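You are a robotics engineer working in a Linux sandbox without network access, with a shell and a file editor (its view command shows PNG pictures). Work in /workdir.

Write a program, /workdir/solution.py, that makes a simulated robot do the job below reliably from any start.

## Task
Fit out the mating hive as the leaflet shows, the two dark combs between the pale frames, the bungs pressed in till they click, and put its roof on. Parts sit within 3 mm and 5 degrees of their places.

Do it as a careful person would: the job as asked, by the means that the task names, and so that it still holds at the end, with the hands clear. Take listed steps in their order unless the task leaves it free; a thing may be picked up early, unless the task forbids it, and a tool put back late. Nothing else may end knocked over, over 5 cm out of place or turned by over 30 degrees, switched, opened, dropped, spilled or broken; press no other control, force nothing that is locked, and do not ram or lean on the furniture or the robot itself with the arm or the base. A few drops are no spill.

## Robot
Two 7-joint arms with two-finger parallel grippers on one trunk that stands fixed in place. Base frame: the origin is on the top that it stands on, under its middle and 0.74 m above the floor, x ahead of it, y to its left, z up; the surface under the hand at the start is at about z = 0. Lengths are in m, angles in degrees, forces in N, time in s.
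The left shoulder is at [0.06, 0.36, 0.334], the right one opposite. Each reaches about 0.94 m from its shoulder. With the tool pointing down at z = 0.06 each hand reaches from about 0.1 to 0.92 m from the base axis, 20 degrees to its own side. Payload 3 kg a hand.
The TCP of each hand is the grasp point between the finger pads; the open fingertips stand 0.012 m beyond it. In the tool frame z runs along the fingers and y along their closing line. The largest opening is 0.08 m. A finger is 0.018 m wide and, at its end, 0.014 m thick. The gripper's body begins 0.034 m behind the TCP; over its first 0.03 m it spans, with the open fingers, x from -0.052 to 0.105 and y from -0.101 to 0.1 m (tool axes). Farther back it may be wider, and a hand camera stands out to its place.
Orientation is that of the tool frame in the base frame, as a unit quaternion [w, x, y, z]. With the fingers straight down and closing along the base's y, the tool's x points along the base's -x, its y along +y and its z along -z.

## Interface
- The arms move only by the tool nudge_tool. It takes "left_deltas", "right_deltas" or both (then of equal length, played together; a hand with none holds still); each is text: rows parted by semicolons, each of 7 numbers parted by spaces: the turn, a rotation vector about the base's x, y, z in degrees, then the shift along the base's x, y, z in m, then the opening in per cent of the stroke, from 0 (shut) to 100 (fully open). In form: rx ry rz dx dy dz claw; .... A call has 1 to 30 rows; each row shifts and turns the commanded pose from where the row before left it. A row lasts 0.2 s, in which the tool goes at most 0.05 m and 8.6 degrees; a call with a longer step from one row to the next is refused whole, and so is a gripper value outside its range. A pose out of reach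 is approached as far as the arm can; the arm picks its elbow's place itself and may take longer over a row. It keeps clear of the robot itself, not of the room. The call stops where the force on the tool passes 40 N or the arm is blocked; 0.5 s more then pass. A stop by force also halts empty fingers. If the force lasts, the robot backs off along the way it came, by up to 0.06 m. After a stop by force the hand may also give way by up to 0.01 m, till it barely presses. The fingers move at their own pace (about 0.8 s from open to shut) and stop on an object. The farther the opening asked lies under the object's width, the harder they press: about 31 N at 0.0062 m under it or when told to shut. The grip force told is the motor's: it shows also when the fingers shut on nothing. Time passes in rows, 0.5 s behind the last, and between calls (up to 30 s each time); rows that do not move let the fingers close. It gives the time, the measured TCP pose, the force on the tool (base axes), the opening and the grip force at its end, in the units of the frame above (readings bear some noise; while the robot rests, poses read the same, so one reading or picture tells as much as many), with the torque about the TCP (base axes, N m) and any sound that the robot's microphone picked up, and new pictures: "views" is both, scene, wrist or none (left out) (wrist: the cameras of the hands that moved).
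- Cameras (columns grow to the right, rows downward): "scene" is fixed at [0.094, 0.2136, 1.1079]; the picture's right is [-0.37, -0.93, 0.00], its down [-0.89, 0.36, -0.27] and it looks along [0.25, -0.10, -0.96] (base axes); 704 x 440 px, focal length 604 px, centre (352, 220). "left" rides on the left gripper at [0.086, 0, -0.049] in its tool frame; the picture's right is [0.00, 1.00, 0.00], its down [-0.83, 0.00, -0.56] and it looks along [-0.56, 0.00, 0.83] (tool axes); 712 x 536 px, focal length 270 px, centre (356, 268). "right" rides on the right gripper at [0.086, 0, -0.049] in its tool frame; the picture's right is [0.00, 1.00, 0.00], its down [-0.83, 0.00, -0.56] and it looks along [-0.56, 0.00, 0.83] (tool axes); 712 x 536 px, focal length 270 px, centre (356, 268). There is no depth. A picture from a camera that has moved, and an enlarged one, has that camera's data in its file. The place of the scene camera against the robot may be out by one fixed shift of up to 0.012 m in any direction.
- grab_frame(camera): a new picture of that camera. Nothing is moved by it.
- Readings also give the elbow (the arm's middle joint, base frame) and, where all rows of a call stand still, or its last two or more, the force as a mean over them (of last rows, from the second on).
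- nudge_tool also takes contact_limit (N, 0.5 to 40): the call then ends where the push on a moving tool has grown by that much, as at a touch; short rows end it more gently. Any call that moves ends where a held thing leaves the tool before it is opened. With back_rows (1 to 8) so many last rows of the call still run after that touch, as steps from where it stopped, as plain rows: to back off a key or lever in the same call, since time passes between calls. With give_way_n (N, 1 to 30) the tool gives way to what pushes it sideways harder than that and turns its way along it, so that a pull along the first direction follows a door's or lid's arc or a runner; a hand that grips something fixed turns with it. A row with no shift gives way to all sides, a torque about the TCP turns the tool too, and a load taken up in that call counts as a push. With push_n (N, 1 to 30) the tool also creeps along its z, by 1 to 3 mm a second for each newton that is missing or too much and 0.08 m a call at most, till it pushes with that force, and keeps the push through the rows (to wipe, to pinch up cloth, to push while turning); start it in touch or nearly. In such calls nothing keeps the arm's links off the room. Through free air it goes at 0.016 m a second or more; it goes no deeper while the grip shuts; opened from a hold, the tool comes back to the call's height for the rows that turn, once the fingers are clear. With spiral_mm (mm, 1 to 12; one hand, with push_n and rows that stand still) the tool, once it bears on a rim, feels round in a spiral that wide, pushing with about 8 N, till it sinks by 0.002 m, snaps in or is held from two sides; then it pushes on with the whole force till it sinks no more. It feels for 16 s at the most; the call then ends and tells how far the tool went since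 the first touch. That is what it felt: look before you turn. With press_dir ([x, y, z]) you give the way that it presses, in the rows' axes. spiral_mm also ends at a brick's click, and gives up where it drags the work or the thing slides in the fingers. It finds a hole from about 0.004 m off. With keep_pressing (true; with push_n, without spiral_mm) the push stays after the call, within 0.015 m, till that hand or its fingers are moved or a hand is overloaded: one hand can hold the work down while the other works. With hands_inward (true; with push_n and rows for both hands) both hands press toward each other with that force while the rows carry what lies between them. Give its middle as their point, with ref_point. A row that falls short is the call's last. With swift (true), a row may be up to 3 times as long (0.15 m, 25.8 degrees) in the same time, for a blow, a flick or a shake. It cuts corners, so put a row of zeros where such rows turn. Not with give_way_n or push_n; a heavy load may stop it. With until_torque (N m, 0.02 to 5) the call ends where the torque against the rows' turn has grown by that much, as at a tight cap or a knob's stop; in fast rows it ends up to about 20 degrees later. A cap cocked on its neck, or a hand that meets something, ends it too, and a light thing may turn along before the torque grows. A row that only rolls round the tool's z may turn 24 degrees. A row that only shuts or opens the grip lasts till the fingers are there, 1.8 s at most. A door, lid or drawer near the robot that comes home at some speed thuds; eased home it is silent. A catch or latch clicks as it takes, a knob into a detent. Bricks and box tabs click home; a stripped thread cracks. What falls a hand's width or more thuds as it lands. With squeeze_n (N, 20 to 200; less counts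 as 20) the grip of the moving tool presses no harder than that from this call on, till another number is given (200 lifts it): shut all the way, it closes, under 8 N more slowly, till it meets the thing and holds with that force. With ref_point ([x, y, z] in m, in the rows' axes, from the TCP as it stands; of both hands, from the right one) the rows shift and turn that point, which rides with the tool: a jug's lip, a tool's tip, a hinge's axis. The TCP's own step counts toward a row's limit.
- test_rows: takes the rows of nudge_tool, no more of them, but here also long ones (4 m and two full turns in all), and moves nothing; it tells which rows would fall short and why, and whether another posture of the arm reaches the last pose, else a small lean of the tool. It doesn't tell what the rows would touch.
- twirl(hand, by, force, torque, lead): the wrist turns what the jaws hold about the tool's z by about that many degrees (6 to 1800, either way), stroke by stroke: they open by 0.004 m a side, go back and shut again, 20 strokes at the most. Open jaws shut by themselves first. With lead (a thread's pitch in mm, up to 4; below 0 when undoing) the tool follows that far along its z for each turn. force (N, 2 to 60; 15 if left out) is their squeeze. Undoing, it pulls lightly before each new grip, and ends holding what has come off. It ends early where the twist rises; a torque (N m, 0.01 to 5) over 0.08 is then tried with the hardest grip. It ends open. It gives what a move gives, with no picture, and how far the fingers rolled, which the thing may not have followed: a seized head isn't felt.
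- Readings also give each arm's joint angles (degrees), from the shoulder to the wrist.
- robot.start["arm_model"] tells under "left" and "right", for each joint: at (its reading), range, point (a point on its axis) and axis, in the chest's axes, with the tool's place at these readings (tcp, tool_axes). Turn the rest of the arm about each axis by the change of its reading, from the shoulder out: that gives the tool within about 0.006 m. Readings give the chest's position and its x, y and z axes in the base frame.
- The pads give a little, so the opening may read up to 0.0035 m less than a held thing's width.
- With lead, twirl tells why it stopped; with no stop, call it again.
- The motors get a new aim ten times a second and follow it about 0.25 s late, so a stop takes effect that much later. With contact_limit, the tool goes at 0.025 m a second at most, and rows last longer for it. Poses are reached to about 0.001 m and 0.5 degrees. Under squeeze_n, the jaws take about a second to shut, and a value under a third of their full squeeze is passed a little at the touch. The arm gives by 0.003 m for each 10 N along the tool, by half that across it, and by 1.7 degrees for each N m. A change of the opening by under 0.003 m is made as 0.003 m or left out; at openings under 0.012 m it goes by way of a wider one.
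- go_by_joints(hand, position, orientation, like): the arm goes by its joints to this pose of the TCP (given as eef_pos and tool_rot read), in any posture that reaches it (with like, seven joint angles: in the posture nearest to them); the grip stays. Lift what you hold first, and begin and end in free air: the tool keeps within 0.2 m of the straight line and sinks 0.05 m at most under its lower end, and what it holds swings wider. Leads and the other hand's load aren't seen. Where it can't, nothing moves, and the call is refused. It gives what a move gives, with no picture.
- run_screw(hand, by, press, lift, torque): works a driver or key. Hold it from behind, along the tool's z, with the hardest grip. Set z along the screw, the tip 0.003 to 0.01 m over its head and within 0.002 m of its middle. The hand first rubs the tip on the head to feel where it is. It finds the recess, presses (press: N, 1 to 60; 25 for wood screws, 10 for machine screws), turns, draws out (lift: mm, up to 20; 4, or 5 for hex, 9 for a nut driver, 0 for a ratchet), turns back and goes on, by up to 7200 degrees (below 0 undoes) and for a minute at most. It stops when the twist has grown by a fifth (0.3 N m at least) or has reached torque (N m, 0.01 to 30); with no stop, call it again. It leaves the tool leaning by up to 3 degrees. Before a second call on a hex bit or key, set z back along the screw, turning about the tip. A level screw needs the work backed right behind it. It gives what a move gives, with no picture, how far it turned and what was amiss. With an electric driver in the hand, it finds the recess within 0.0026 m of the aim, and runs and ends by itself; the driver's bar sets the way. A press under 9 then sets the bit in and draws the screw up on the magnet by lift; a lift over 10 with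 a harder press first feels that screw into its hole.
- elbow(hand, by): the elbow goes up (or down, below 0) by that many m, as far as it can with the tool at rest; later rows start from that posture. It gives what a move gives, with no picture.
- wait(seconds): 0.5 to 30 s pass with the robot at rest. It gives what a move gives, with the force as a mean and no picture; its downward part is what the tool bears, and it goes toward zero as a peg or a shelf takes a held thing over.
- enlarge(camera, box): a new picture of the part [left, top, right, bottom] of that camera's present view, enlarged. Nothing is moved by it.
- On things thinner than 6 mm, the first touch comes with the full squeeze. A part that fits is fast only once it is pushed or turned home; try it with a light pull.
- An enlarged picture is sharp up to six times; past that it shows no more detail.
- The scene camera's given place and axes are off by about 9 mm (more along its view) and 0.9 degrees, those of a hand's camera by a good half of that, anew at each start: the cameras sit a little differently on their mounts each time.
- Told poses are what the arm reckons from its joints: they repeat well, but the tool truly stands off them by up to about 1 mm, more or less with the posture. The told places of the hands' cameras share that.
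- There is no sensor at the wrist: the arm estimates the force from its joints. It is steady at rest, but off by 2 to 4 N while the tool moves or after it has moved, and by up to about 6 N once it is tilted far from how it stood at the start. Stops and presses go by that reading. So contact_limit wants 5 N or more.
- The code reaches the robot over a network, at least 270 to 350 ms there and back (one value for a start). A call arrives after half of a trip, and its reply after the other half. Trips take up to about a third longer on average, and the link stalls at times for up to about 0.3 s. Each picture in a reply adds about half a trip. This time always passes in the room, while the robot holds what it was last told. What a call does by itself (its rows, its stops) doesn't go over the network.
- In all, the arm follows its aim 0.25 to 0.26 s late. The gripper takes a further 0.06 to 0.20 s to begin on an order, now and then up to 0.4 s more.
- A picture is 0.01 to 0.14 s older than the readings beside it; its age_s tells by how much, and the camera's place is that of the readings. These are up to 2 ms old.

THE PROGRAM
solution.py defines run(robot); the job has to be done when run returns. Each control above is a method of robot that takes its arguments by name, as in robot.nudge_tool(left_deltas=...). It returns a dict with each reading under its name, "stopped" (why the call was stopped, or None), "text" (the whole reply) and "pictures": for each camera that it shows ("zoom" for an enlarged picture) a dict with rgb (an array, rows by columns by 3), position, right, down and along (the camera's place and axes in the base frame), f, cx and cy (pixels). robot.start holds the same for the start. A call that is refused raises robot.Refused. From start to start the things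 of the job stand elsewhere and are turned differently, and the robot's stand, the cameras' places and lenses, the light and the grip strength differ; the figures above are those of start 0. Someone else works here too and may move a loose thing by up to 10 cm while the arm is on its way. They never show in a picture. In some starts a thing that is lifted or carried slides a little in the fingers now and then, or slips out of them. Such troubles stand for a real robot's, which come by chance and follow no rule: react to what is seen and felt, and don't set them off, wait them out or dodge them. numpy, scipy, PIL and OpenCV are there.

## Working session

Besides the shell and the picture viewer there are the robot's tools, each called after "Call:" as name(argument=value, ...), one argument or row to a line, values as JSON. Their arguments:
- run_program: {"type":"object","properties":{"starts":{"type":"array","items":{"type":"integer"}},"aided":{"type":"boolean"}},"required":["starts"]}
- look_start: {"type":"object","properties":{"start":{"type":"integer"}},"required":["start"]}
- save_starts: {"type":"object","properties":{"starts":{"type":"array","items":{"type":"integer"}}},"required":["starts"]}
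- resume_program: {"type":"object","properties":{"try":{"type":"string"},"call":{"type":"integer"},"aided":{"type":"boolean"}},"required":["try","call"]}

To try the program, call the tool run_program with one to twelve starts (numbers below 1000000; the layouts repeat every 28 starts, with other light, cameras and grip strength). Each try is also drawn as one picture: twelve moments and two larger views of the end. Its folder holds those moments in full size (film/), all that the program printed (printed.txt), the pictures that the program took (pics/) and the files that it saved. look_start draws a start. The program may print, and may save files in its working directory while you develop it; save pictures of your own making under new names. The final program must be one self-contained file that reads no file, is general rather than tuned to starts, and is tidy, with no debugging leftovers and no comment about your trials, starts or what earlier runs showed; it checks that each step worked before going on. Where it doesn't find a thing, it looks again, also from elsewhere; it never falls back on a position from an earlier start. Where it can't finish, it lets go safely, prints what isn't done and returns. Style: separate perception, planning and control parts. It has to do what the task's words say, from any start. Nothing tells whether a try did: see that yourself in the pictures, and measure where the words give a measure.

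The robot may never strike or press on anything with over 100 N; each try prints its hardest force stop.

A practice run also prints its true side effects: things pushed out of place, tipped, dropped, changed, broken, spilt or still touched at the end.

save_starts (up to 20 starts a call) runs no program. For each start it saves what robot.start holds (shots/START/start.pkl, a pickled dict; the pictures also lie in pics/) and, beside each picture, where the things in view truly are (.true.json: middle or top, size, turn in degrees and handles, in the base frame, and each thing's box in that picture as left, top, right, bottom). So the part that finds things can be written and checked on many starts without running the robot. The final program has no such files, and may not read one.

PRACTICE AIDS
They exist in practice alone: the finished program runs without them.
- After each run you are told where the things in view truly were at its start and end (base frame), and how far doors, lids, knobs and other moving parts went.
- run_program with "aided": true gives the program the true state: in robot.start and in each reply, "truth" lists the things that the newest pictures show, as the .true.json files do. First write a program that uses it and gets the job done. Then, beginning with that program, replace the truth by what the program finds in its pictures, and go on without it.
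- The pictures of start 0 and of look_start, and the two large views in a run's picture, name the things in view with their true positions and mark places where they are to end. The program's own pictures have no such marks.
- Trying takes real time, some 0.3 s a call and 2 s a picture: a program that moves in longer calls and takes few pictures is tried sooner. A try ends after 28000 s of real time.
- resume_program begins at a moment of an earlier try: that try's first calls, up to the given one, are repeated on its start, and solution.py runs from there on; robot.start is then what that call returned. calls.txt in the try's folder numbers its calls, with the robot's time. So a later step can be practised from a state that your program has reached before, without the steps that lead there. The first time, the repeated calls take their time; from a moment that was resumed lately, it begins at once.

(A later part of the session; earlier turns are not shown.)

View /tmp/m.jpg

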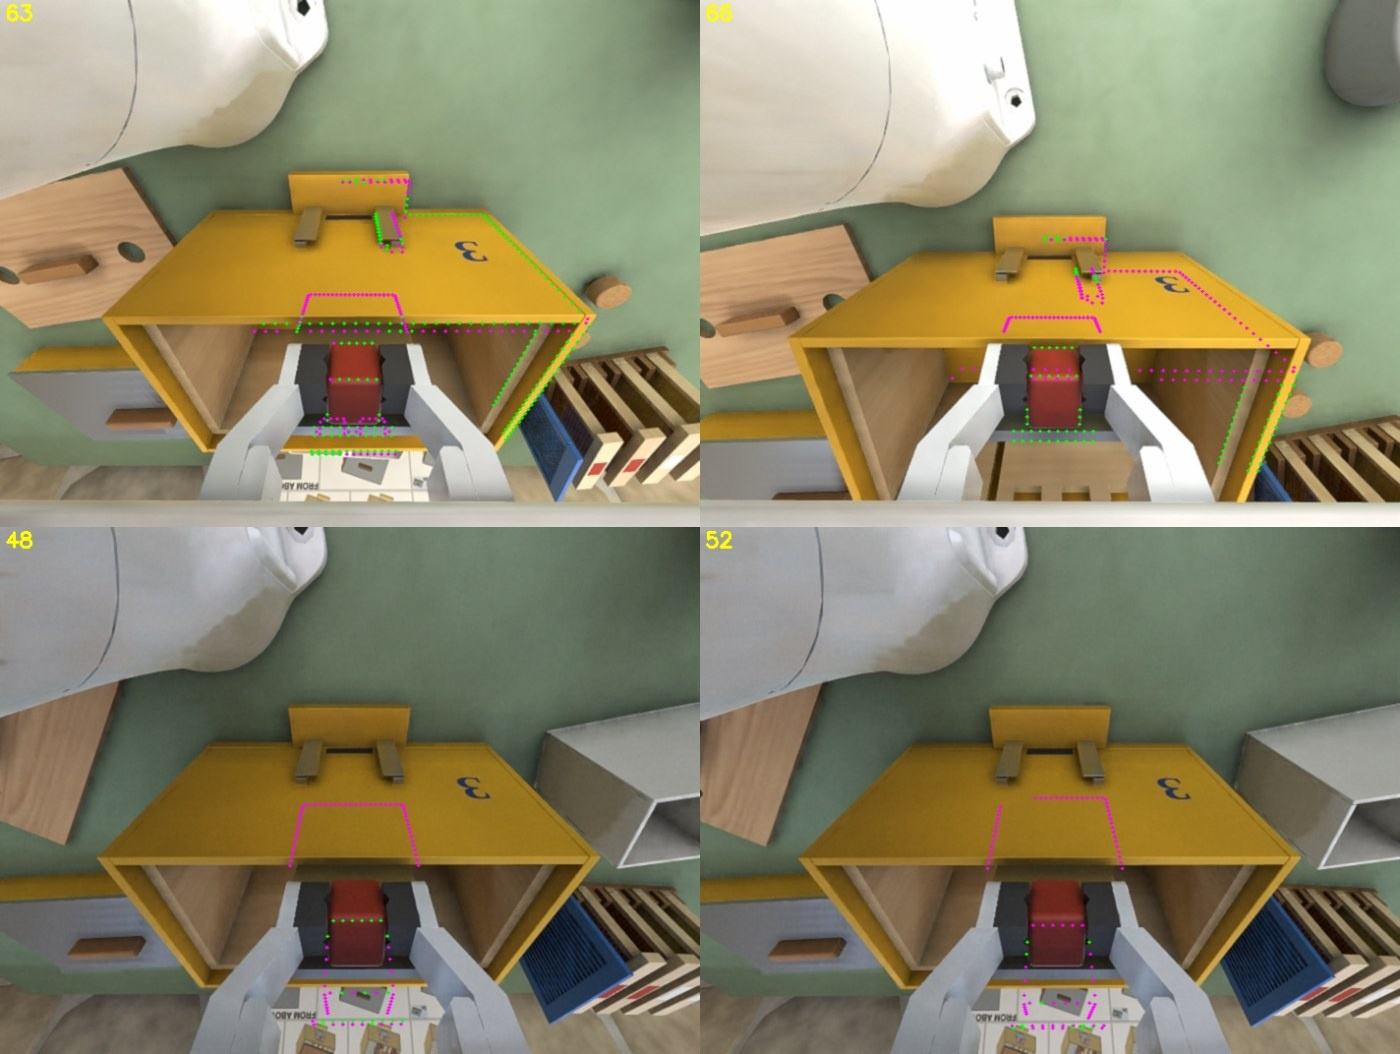

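```bash
cd /workdir; wc -l src/*.py; cat src/a_geometry.py src/b_things.py
```

```text
   199 src/a_geometry.py
   364 src/b_things.py
   295 src/c_vision.py
   165 src/d_detect.py
   110 src/e_arm.py
   443 src/f_planner.py
   156 src/g_control.py
   378 src/h_job.py
  2110 total
"""Fit out the mating hive in the leaflet's order.

The file has five parts: geometry, the things of the job, perception, planning and control.
Poses are 4 x 4 matrices in the base frame; lengths are in m and angles in degrees.
"""
import heapq
import itertools
from contextlib import contextmanager
from dataclasses import dataclass, field, replace
from functools import lru_cache

import cv2
import numpy as np
from scipy.optimize import least_squares
from scipy.spatial.transform import Rotation

MM = 0.001
HANDS = ("left", "right")


class Trouble(Exception):
    """A step did not work as planned."""


class OutOfReach(Trouble):
    """An arm can't get where it was to go."""


class DeadEnd(Trouble):
    """There is no way on from the scene as it has been seen."""


# =====================================================================================
# Geometry
# =====================================================================================

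def shift(x=0.0, y=0.0, z=0.0):
    pose = np.eye(4)
    pose[:3, 3] = x, y, z
    return pose


def turn(axis, degrees):
    pose = np.eye(4)
    pose[:3, :3] = Rotation.from_euler(axis, degrees, degrees=True).as_matrix()
    return pose


def about(axis, angles):
    """Rotation matrices about y or z for an array of angles in rad."""
    cos, sin, matrices = np.cos(angles), np.sin(angles), np.zeros(np.shape(angles) + (3, 3))
    i, j, k = (2, 0, 1) if axis == "y" else (0, 1, 2)
    matrices[..., i, i], matrices[..., j, j], matrices[..., k, k] = cos, cos, 1
    matrices[..., j, i], matrices[..., i, j] = sin, -sin
    return matrices


def from_twist(twist):
    """The pose of a shift (m) and a rotation vector (rad)."""
    pose = shift(*twist[:3])
    pose[:3, :3] = Rotation.from_rotvec(twist[3:]).as_matrix()
    return pose


def inverse(pose):
    result = np.eye(4)
    result[:3, :3] = pose[:3, :3].T
    result[:3, 3] = -pose[:3, :3].T @ pose[:3, 3]
    return result


def apply(pose, points):
    return np.asarray(points, float) @ pose[:3, :3].T + pose[:3, 3]


def unit(vectors):
    return vectors / np.maximum(np.linalg.norm(vectors, axis=-1, keepdims=True), 1e-12)


def rotation_between(start, end):
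    """The rotation vector (degrees, base axes) that turns one pose into another."""
    return Rotation.from_matrix(end[:3, :3] @ start[:3, :3].T).as_rotvec(degrees=True)


def gap(start, end):
    """Distance and angle between two poses."""
    return np.linalg.norm(end[:3, 3] - start[:3, 3]), np.linalg.norm(rotation_between(start, end))


def close(one, two, distance, degrees):
    return bool(np.all(np.array(gap(one, two)) < (distance, degrees)))


def blend(start, end, share):
    pose = from_twist(np.r_[0, 0, 0, np.radians(rotation_between(start, end)) * share]) @ start
    pose[:3, 3] = start[:3, 3] + share * (end[:3, 3] - start[:3, 3])
    return pose


def line(start, end, step=0.02, angle=10.0):
    """Poses along the straight way, the start left out."""
    distance, degrees = gap(start, end)
    count = max(1, int(np.ceil(max(distance / step, degrees / angle))))
    return [blend(start, end, i / count) for i in range(1, count + 1)]


def raised(pose, height):
    return shift(z=height) @ pose


def heading(vector):
    return np.degrees(np.arctan2(vector[1], vector[0]))


def wrap(degrees):
    return (degrees + 180.0) % 360.0 - 180.0


class Boxes:
    """A set of oriented boxes."""

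    def __init__(self, centres, axes, halves):
        self.centres, self.axes, self.halves = centres, axes, halves

    @classmethod
    def of(cls, spans):
        """From rows of x0, x1, y0, y1, z0, z1 in mm."""
        spans = np.sort(np.array(spans, float).reshape(-1, 3, 2), axis=2) * MM
        return cls(spans.mean(2), np.tile(np.eye(3), (len(spans), 1, 1)), np.ptp(spans, axis=2) / 2)

    @classmethod
    def join(cls, sets):
        sets = [cls.of([])] + list(sets)
        return cls(*(np.concatenate([getattr(s, name) for s in sets]) for name in ("centres", "axes", "halves")))

    def at(self, pose):
        return Boxes(apply(pose, self.centres), pose[:3, :3] @ self.axes, self.halves)

    def along(self, poses):
        """A copy at each of several poses."""
        poses = np.asarray(poses)
        centres = self.centres @ poses[:, :3, :3].transpose(0, 2, 1) + poses[:, None, :3, 3]
        axes = poses[:, None, :3, :3] @ self.axes
        return Boxes(centres.reshape(-1, 3), axes.reshape(-1, 3, 3), np.tile(self.halves, (len(poses), 1)))

    def corners(self):
        signs = np.array(list(itertools.product((-1, 1), repeat=3)))
        offsets = np.einsum("bij,bsj->bsi", self.axes, self.halves[:, None] * signs)
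        return (self.centres[:, None] + offsets).reshape(-1, 3)

    def local(self, points):
        return ((points - self.centres[:, None]) @ self.axes).transpose(1, 0, 2)

    def distance(self, points):
        """Signed distance from each point to the nearest box."""
        excess = np.abs(self.local(points)) - self.halves
        distances = np.linalg.norm(np.maximum(excess, 0), axis=2) + np.minimum(excess.max(2), 0)
        return distances.min(1, initial=np.inf)

    def hide(self, eye, points):
        """Which points lie behind a box as seen from the eye."""
        origin = self.local(eye[None])
        ray = self.local(points) - origin
        ray[np.abs(ray) < 1e-9] = 1e-9
        one, two = (-self.halves - origin) / ray, (self.halves - origin) / ray
        enter, leave = np.minimum(one, two).max(2), np.maximum(one, two).min(2)
        return ((enter < leave) & (enter > 0) & (enter < 1)).any(1)

    def ranges(self, eye, rays):
        """How far unit rays go from the eye before they meet a box."""
        ranges = np.full(len(rays), np.inf)
        for centre, axes, half in zip(self.centres, self.axes, self.halves):
            toward = centre - eye
            near = np.nonzero(rays @ toward > np.sqrt(max(toward @ toward - half @ half, 0)))[0]
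            one, two = ((toward @ axes + sign * half) / (rays[near] @ axes + 1e-12) for sign in (-1, 1))
            enter, leave = np.minimum(one, two).max(1), np.maximum(one, two).min(1)
            ranges[near] = np.minimum(ranges[near], np.where((enter < leave) & (enter > 0), enter, np.inf))
        return ranges

    def grown(self, margin):
        return Boxes(self.centres, self.axes, self.halves + margin)

    def clearance(self, other, enough=0.03):
        """The gap to another set by separating axes; negative where they overlap."""
        offsets = other.centres[None] - self.centres[:, None]
        reach = [np.einsum("bij,bj->bi", np.abs(s.axes), s.halves) for s in (self, other)]
        mine, theirs = np.nonzero((np.abs(offsets) - reach[0][:, None] - reach[1][None]).max(2) < enough)
        if not len(mine):
            return enough
        a, b = self.axes[mine].transpose(0, 2, 1), other.axes[theirs].transpose(0, 2, 1)
        crossed = np.cross(a[:, :, None], b[:, None]).reshape(-1, 9, 3)
        crossed = np.where(np.linalg.norm(crossed, axis=2, keepdims=True) < 1e-6, a[:, :1], crossed)
        axes = unit(np.concatenate([a, b, crossed], axis=1))
        apart = np.abs(axes @ offsets[mine, theirs][..., None])
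        apart -= np.abs(axes @ self.axes[mine]) @ self.halves[mine][..., None]
        apart -= np.abs(axes @ other.axes[theirs]) @ other.halves[theirs][..., None]
        return min(enough, apart.max(axis=(1, 2)).min())


# =====================================================================================
# The things of the job
# =====================================================================================
# Every shape is drawn in mm as it stands in the finished hive: origin under its middle,
# x toward the hive's back, y along the hive, z up.

def both_sides(material, *span, axis):
    mirrored = list(span)
    mirrored[2 * axis:2 * axis + 2] = -span[2 * axis + 1], -span[2 * axis]
    return [(material, *span), (material, *mirrored)]


def walls(material, x, y, thickness, bottom, top):
    return (both_sides(material, x - thickness, x, -y, y, bottom, top, axis=0)
            + both_sides(material, thickness - x, x - thickness, y - thickness, y, bottom, top, axis=1))


def spread(low, high, step):
    count = max(1, int(round((high - low) / step)))
    return low + (np.arange(count) + 0.5) * (high - low) / count


def columns(rows):
    return [np.array(column) for column in zip(*rows)]


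@dataclass
class Resting:
    """One way in which a shape lies on the table, with coloured points that then show and one at its middle."""
    pose: np.ndarray
    points: np.ndarray
    normals: np.ndarray
    materials: np.ndarray
    mark: np.ndarray
    mark_material: str


class Shape:
    """Boxes with materials, and the points on their edges and faces that a camera can check."""

    def __init__(self, blocks, labels=(), step=5, symmetry=2):
        self.boxes = self.screens = self.bulk = Boxes.of([block[1:] for block in blocks])
        self.step, self.material, self.symmetry = step * MM, blocks[0][0], symmetry
        main = Boxes.of([block[1:] for block in blocks if block[0] == self.material]).corners()
        self.extent = main.min(0), main.max(0)
        self.edges, self.faces = [], []
        for index, block in enumerate(blocks):
            self._add_block(block[0], self.boxes.centres[index], self.boxes.halves[index])
        for material, *span in labels:
            self._add_label(material, Boxes.of([span]))
        self.middle = np.mean(self.extent, axis=0)

    def _free(self, points):
        return self.boxes.distance(points) > 0

    def _add_block(self, material, centre, half):
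        axes = np.eye(3)
        for k in range(3):
            i, j = (k + 1) % 3, (k + 2) % 3
            for a, b in itertools.product((-1, 1), repeat=2):
                one, two = a * axes[i], b * axes[j]
                points = centre + (one + two) * half + np.outer(spread(-half[k], half[k], self.step), axes[k])
                convex = np.all([self._free(points + 1e-4 * d) for d in (one + two, one - two, two - one)], axis=0)
                self.edges += [(p, axes[k], one, two, material, True) for p in points[convex]]
            grid = np.array([u * axes[i] + v * axes[j] for u in spread(-half[i], half[i], 2 * self.step)
                             for v in spread(-half[j], half[j], 2 * self.step)])
            for normal in (axes[k], -axes[k]):
                points = centre + normal * half + grid
                self.faces += [(p, normal, material) for p in points[self._free(points + 1e-4 * normal)]]

    def _add_label(self, material, label):
        centre, half, axes = label.centres[0], label.halves[0], np.eye(3)
        self.faces = [(p, n, material if label.distance(p[None])[0] < 1e-4 else m) for p, n, m in self.faces]
        for k in (0, 1):
            for side in (axes[1 - k], -axes[1 - k]):
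                for along in spread(-half[k], half[k], self.step):
                    rim = unit(axes[2] + 0.01 * side)
                    self.edges.append((centre + side * half + along * axes[k], axes[k], axes[2], rim, material, True))

    def add_ring(self, material, y, z, radius, up=1, outward=1):
        """The round edge of a disc (outward 1) or of a hole (outward -1)."""
        for angle in spread(0, 2 * np.pi, 0.2):
            radial = np.array([np.cos(angle), np.sin(angle), 0])
            self.edges.append((np.array([0, y, z]) * MM + radial * radius * MM, np.cross([0, 0, 1], radial),
                               np.array([0, 0, up]), outward * radial, material, True))

    def add_cylinder(self, material, radius, bottom, top):
        self.add_ring(material, 0, bottom, radius, up=-1)
        self.add_ring(material, 0, top, radius - 0.5)
        angles = np.linspace(0, 2 * np.pi, 25)
        radials = np.stack([np.cos(angles), np.sin(angles), 0 * angles], axis=1)
        up = np.array([0.0, 0.0, 1.0])
        for one, two in zip(radials, radials[1:]):
            radial = unit(one + two)
            for z in spread(bottom, top, 2.5):
                self.edges.append(((radial * radius + up * z) * MM, up, one, two, material, False))
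            self.faces += [((radial * radius + up * (bottom + top) / 2) * MM, radial, material),
                           ((radial * radius * 0.7 + up * top) * MM, up, material),
                           ((radial * radius * 0.7 + up * bottom) * MM, -up, material)]

    def _surround(self):
        """Points just outside the outline, each with the normals of the two faces that meet there."""
        half, axes, rows = np.ptp(self.extent, axis=0) / 2, np.eye(3), []
        for k, a, b in itertools.product(range(3), (-1, 1), (-1, 1)):
            one, two = a * axes[(k + 1) % 3], b * axes[(k + 2) % 3]
            rows += [(self.middle + (one + two) * (half + max(4 * MM, 0.06 * half.max())) + along * axes[k], one, two)
                     for along in spread(-half[k], half[k], half.max() / 2)]
        return columns(rows)

    def _resting(self, pose, sides, focus):
        points, normals, materials = columns(self.faces)
        up = pose[2, :3]
        top = (normals @ up > 0.5) & ~self.screens.hide(self.middle + 100 * up, points + MM * normals)
        outer = (np.abs(normals @ up) < 0.5) & (((points - self.middle) * normals).sum(1) > 0)
        groups = [top & (materials == material) for material in sorted(set(materials[top]))]
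        groups += [outer & (materials == self.material)] * sides
        random = np.random.default_rng(0)
        chosen = np.concatenate([random.choice(np.nonzero(group)[0], 24 if self.material in materials[group] else 10)
                                 for group in groups])
        mark = np.argmin(np.linalg.norm(np.cross(points - self.middle - np.array(focus) * MM, up), axis=1) + ~top)
        return Resting(pose, points[chosen], normals[chosen], materials[chosen], points[mark], materials[mark])

    def finish(self, rests=(np.eye(4),), sides=False, focus=(0, 0, 0)):
        """Rests are the ways in which it can lie; with sides, its walls show better than its top."""
        self.edges, self.surround = columns(self.edges), self._surround()
        self.rests = [self._resting(pose, sides, focus) for pose in rests]
        return self

    def resting(self, pose):
        return max(self.rests, key=lambda rest: rest.pose[2, :3] @ pose[2, :3])


HIVE_RIM = 137
GROOVE = -42
NOTCHES = (-16, 20, 56, 92)
HOLES = (-75, 75)
IN_RACK = [shift(z=8 * MM)]


def hive_shape():
    blocks = walls("yellow", 82, 127, 6, 0, HIVE_RIM) + [("yellow", -76, 76, -121, 121, 0, 12)]
    blocks += both_sides("liner", -68, 68, 113, 121, 12, 125, axis=1)
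    blocks += both_sides("liner", 68, 76, -121, GROOVE - 3.5, 12, 125, axis=0)
    blocks += both_sides("liner", 68, 76, GROOVE + 3.5, 121, 12, 114, axis=0)
    starts = [GROOVE + 3.5] + [y + 11 for y in NOTCHES]
    for start, end in zip(starts, [y - 11 for y in NOTCHES] + [121]):
        blocks += both_sides("liner", 68, 76, start, end, 114, 125, axis=0)
    blocks += [("yellow", -117, -82, -50, 50, 6, 12)]
    blocks += both_sides("metal", -87, -82, 30.5, 38, 12, 70.5, axis=1)
    blocks += both_sides("metal", -90, -87, 23, 38, 12, 70.5, axis=1)
    return Shape(blocks, step=6, symmetry=1).finish(sides=True)


def frame_shape(label, wax):
    blocks = [("pale", -75, 75, -10, 10, 90, 100), ("liner", -55, 55, -7, 7, 0, 7), (wax, -55, 55, -3, 3, 7, 90)]
    blocks += both_sides("liner", 55, 61.5, -7, 7, 0, 90, axis=0)
    return Shape(blocks, [(label, -20, 20, -7, 7, 100, 100)], step=4).finish(IN_RACK)


def crown_shape():
    shape = Shape([("pine", -75, 75, -120, 120, 0, 6), ("cork", -7, 7, -35, 35, 6, 26)], step=6)
    for y in HOLES:
        shape.add_ring("pine", y, 6, 12.5, outward=-1)
        shape.faces = [face for face in shape.faces if np.hypot(face[0][0], face[0][1] - y * MM) > 14 * MM]
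    return shape.finish()


def bung_shape():
    shape = Shape([("cork", -17, 17, -17, 17, 7, 23), ("cork", -12, 12, -12, 12, 0, 7)], symmetry=12)
    shape.edges, shape.faces = [], []
    shape.screens, shape.bulk = Boxes.of([(-12, 12, -12, 12, 8, 22.5)]), Boxes.of([(-15, 15, -15, 15, 7, 23)])
    shape.add_cylinder("cork", 17, 7, 23)
    return shape.finish()


def roof_shape():
    blocks = [("metal", -91, 91, -136, 136, 42, 44), ("cork", -8, 8, -45, 45, 44, 64)]
    return Shape(blocks + walls("yellow", 90, 135, 6, 0, 42), step=7).finish()


def rack_shape():
    blocks = [("brown", -60, 60, -125, 125, 0, 8)]
    for y, half in ((-100, 3.5), (-60, 4), (-20, 8), (20, 8), (60, 8), (100, 8)):
        blocks += [("brown", -60, 60, y + side * half, y + side * (half + 7), 8, 28) for side in (-1, 1)]
    return Shape(blocks, step=10, symmetry=1).finish(focus=(0, -110, 0))


def leaflet_shape():
    """A card that leans back from its foot line; only its margins are plain paper."""
    shape = Shape([("paper", -3, 0, -210, 210, 0, 315)], step=12, symmetry=1)
    shape.faces = [face for face in shape.faces if abs(face[0][1]) > 0.19 or face[0][2] < 0.02]
    return shape.finish([turn("y", 33)])


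def gate_shape():
    """It lies tilted on its knob, or flat with the knob up."""
    rests = [shift(z=1.9 * MM) @ turn("y", -75.9), shift(z=2 * MM) @ turn("y", 90)]
    blocks = [("metal", -2, 2, -30, 30, 0, 100), ("red", -21.7, -2, -9, 9, 79.7, 98.5)]
    return Shape(blocks, step=3, symmetry=1).finish(rests)


def feeder_shape():
    blocks = walls("white", 66.5, 31.5, 3, 0, 105)
    blocks += [("white", -63.5, 63.5, -28.5, 28.5, 0, 3), ("white", -6, 6, -28.5, 28.5, 85, 105)]
    shape = Shape(blocks, step=4)
    shape.bulk = Boxes.of([(-66.5, 66.5, -31.5, 31.5, 0, 105)])
    return shape.finish(sides=True)


HIVE = hive_shape()
GATE = gate_shape()
EXCLUDER = Shape([("blue", -75, 75, -3, 3, 0, 112)], step=4).finish(IN_RACK, sides=True)
FEEDER = feeder_shape()
COMB = frame_shape("red", "brown")
FOUNDATION = frame_shape("white", "yellow")
CROWN = crown_shape()
BUNG = bung_shape()
ROOF = roof_shape()
RACK = rack_shape()
LEAFLET = leaflet_shape()


PALM = Boxes.of([(-23, 23, -103, 103, -60, -34), (-33, 33, -105, 105, -125, -60), (-54, 0, -20, 20, -85, -40),
                 (72, 114, -16, 16, -80, -36), (30, 90, -8, 8, -100, -60), (-47, 47, -47, 47, -200, -100)])


@lru_cache(64)
def finger_boxes(opening):
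    inner = opening / MM / 2
    blocks = (both_sides("", -9, 9, inner, inner + 14, -5, 12, axis=1)
              + both_sides("", -10, 10, inner + 6, inner + 20, -14, -5, axis=1)
              + both_sides("", -11, 11, inner + 6, inner + 27, -34, -14, axis=1))
    return Boxes.of([block[1:] for block in blocks])


@lru_cache(64)
def hand_boxes(opening):
    """Fingers, body, camera and wrist in the tool frame."""
    return Boxes.join([finger_boxes(opening), PALM])


@dataclass
class Hold:
    """A place to pinch a thing, in its own frame and in mm."""
    point: tuple
    axis: float  # heading of the closing line
    width: float
    depth: float  # how far the fingertips reach below the point
    spare: float  # opening beyond the width on the way in
    cost: float = 0.0
    fits: bool = True  # whether there is room for these fingers in the hive


@dataclass(eq=False)
class Thing:
    name: str
    shape: Shape
    holds: list = ()
    seat: np.ndarray = None  # its place in the hive's frame
    stops: tuple = ()  # heights over the seat (mm) just before it enters something narrow
    pads: list = ()  # points on its top (mm) by which the fingertips can slide it over the table
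    finger_floor: float = 0.0  # the height in the hive (mm) under which there is no room for the fingers beside it
    standoff: float = 0.0  # how far (mm) it keeps off the hive's front wall down to its first stop
    pose: np.ndarray = None  # None while it is in a hand or isn't found

    @property
    def boxes(self):
        return self.shape.boxes.at(self.pose)

    @property
    def middle(self):
        return apply(self.pose, self.shape.middle)

    @property
    def stands_alone(self):
        """Whether it can stand on the bare table as it does in the hive."""
        return self.shape in (FEEDER, CROWN, BUNG, ROOF)

    @contextmanager
    def imagined_at(self, pose):
        present, self.pose = self.pose, pose
        try:
            yield
        finally:
            self.pose = present


KNOB = Hold((-14, 0, 98.5), 90, 18, 17, 22)


def job_parts():
    """The parts in the leaflet's order."""
    def seat(x, y, z):
        return shift(x * MM, y * MM, z * MM)

    edges = [Hold((0, 0, z), 90, 60, 12, spare, cost=abs(z - 50) / 30 + (20 - spare) / 8)
             for z in (50, 35, 65, 20) for spare in (20, 10)]
    sheet = [Hold((0, 0, 112), 90, 6, depth, 14, cost=(20 - depth) / 8) for depth in (20, 16)]
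    bar = [Hold((0, 0, 105), 0, 12, depth, 20, cost=(20 - depth) / 8) for depth in (20, 16)]
    bar += [Hold((x, 0, 105), 90, 63, depth, 16, cost=1 + abs(x) / 30 + (22 - depth) / 5, fits=False)
            for x in (0, -30, 30) for depth in (22, 11)]
    top_bar = [Hold((0, 0, 100), 90, 20, 12, 6), Hold((0, 0, 100), 90, 20, 7, 4, cost=3)]
    head = [Hold((0, 0, 23), axis, 34, 13.5, 16) for axis in range(0, 180, 30)]
    corners = [(x, y, 6) for x in (-45, 45) for y in (0, -85, 85)]
    return [Thing("gate", GATE, edges, seat(-84.2, 0, 12), (66,), pads=[(0, 0, z) for z in (50, 70, 30)], standoff=7),
            Thing("excluder", EXCLUDER, sheet, seat(0, GROOVE, 12), (131,)),
            Thing("feeder", FEEDER, bar, seat(0, -79, 12), (131,)),
            Thing("first comb", COMB, top_bar, seat(0, NOTCHES[1], 24), (123, 27)),
            Thing("second comb", COMB, top_bar, seat(0, NOTCHES[2], 24), (123, 27)),
            Thing("first pale frame", FOUNDATION, top_bar, seat(0, NOTCHES[0], 24), (123, 28), finger_floor=126),
            Thing("second pale frame", FOUNDATION, top_bar, seat(0, NOTCHES[3], 24), (123, 28), finger_floor=126),
            Thing("crown board", CROWN, [Hold((0, 0, 26), 0, 14, 17, 24)], seat(0, 0, 125), (22,),
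                  pads=[(0, 0, 26)] + corners),
            Thing("first bung", BUNG, head, seat(0, HOLES[0], 124), (25,)),
            Thing("second bung", BUNG, head, seat(0, HOLES[1], 124), (25,)),
            Thing("roof", ROOF, [Hold((0, 0, 64), 0, 16, 17, 24)], seat(0, 0, 121), (40,), pads=[(0, 0, 64)])]


class Scene:
    """Where the things are, as far as they have been seen."""

    TABLE = Boxes.of([(-400, 1400, -1400, 1400, -100, 0)])
    POST = Boxes.join([Boxes.of([(-100, 60, -55, 55, 0, 80), (-100, 90, -30, 30, 80, 130)]),
                       Boxes.of([(-25, 25, -22, 22, 0, 1000)]).at(shift(-0.005, 0, 0.12) @ turn("y", -10))])
    FEET = Boxes.of([(-100, 135, y - 60, y + 60, 0, 140) for y in (-360, 360)]
                    + [(-100, 90, y - 95, y + 95, 0, 50) for y in (-360, 360)])
    UNSEEN = Boxes.of([(150, 900, -800, 800, 0, 170), (620, 900, -800, 800, 0, 270)])
    WALLS = Boxes.of([(-900, 900, -1100, -880, 0, 1200), (500, 700, -1000, 1000, 0, 250)])

    def __init__(self):
        self.hive, self.rack, self.leaflet = Thing("hive", HIVE), Thing("rack", RACK), Thing("leaflet", LEAFLET)
        self.parts = job_parts()
        self.gate, self.excluder, self.feeder, *frames, self.crown, first_bung, second_bung, self.roof = self.parts
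        self.things = [self.hive, self.leaflet, self.roof, self.excluder, *frames, self.rack, self.crown, self.feeder,
                       first_bung, second_bung, self.gate]  # the plainest first, since they hide the others
        self.fitted = []
        self.centre = None  # where the hive stood at first, in the middle of the table

    def work_area(self):
        return (0.08, self.centre[1] - 0.68), (self.centre[0] + 0.47, self.centre[1] + 0.68)

    def set_pose(self, thing, pose):
        """The hive takes the parts in it along."""
        for part in self.fitted if thing is self.hive and pose is not None else ():
            part.pose = pose @ part.seat
        thing.pose = pose

    def known(self, without=()):
        return [thing for thing in self.things if thing.pose is not None and thing not in without]

    def obstacles(self, without=(), table=True):
        walls = self.WALLS.at(shift(0.35, 0.2) if self.centre is None else shift(*self.centre))
        fixed = [self.POST, self.FEET, walls] + [self.TABLE] * table + [self.UNSEEN] * (self.leaflet.pose is None)
        return Boxes.join(fixed + [thing.boxes for thing in self.known(without)])

    def screens(self, without=()):
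        """What can hide a thing from a camera."""
        return Boxes.join(thing.shape.bulk.at(thing.pose) for thing in self.known(without))

    def seats(self, part):
        """The poses, all alike by its symmetry, in which a part sits in the hive."""
        return [self.hive.pose @ part.seat @ turn("z", angle) for angle in range(0, 360, 360 // part.shape.symmetry)]
```

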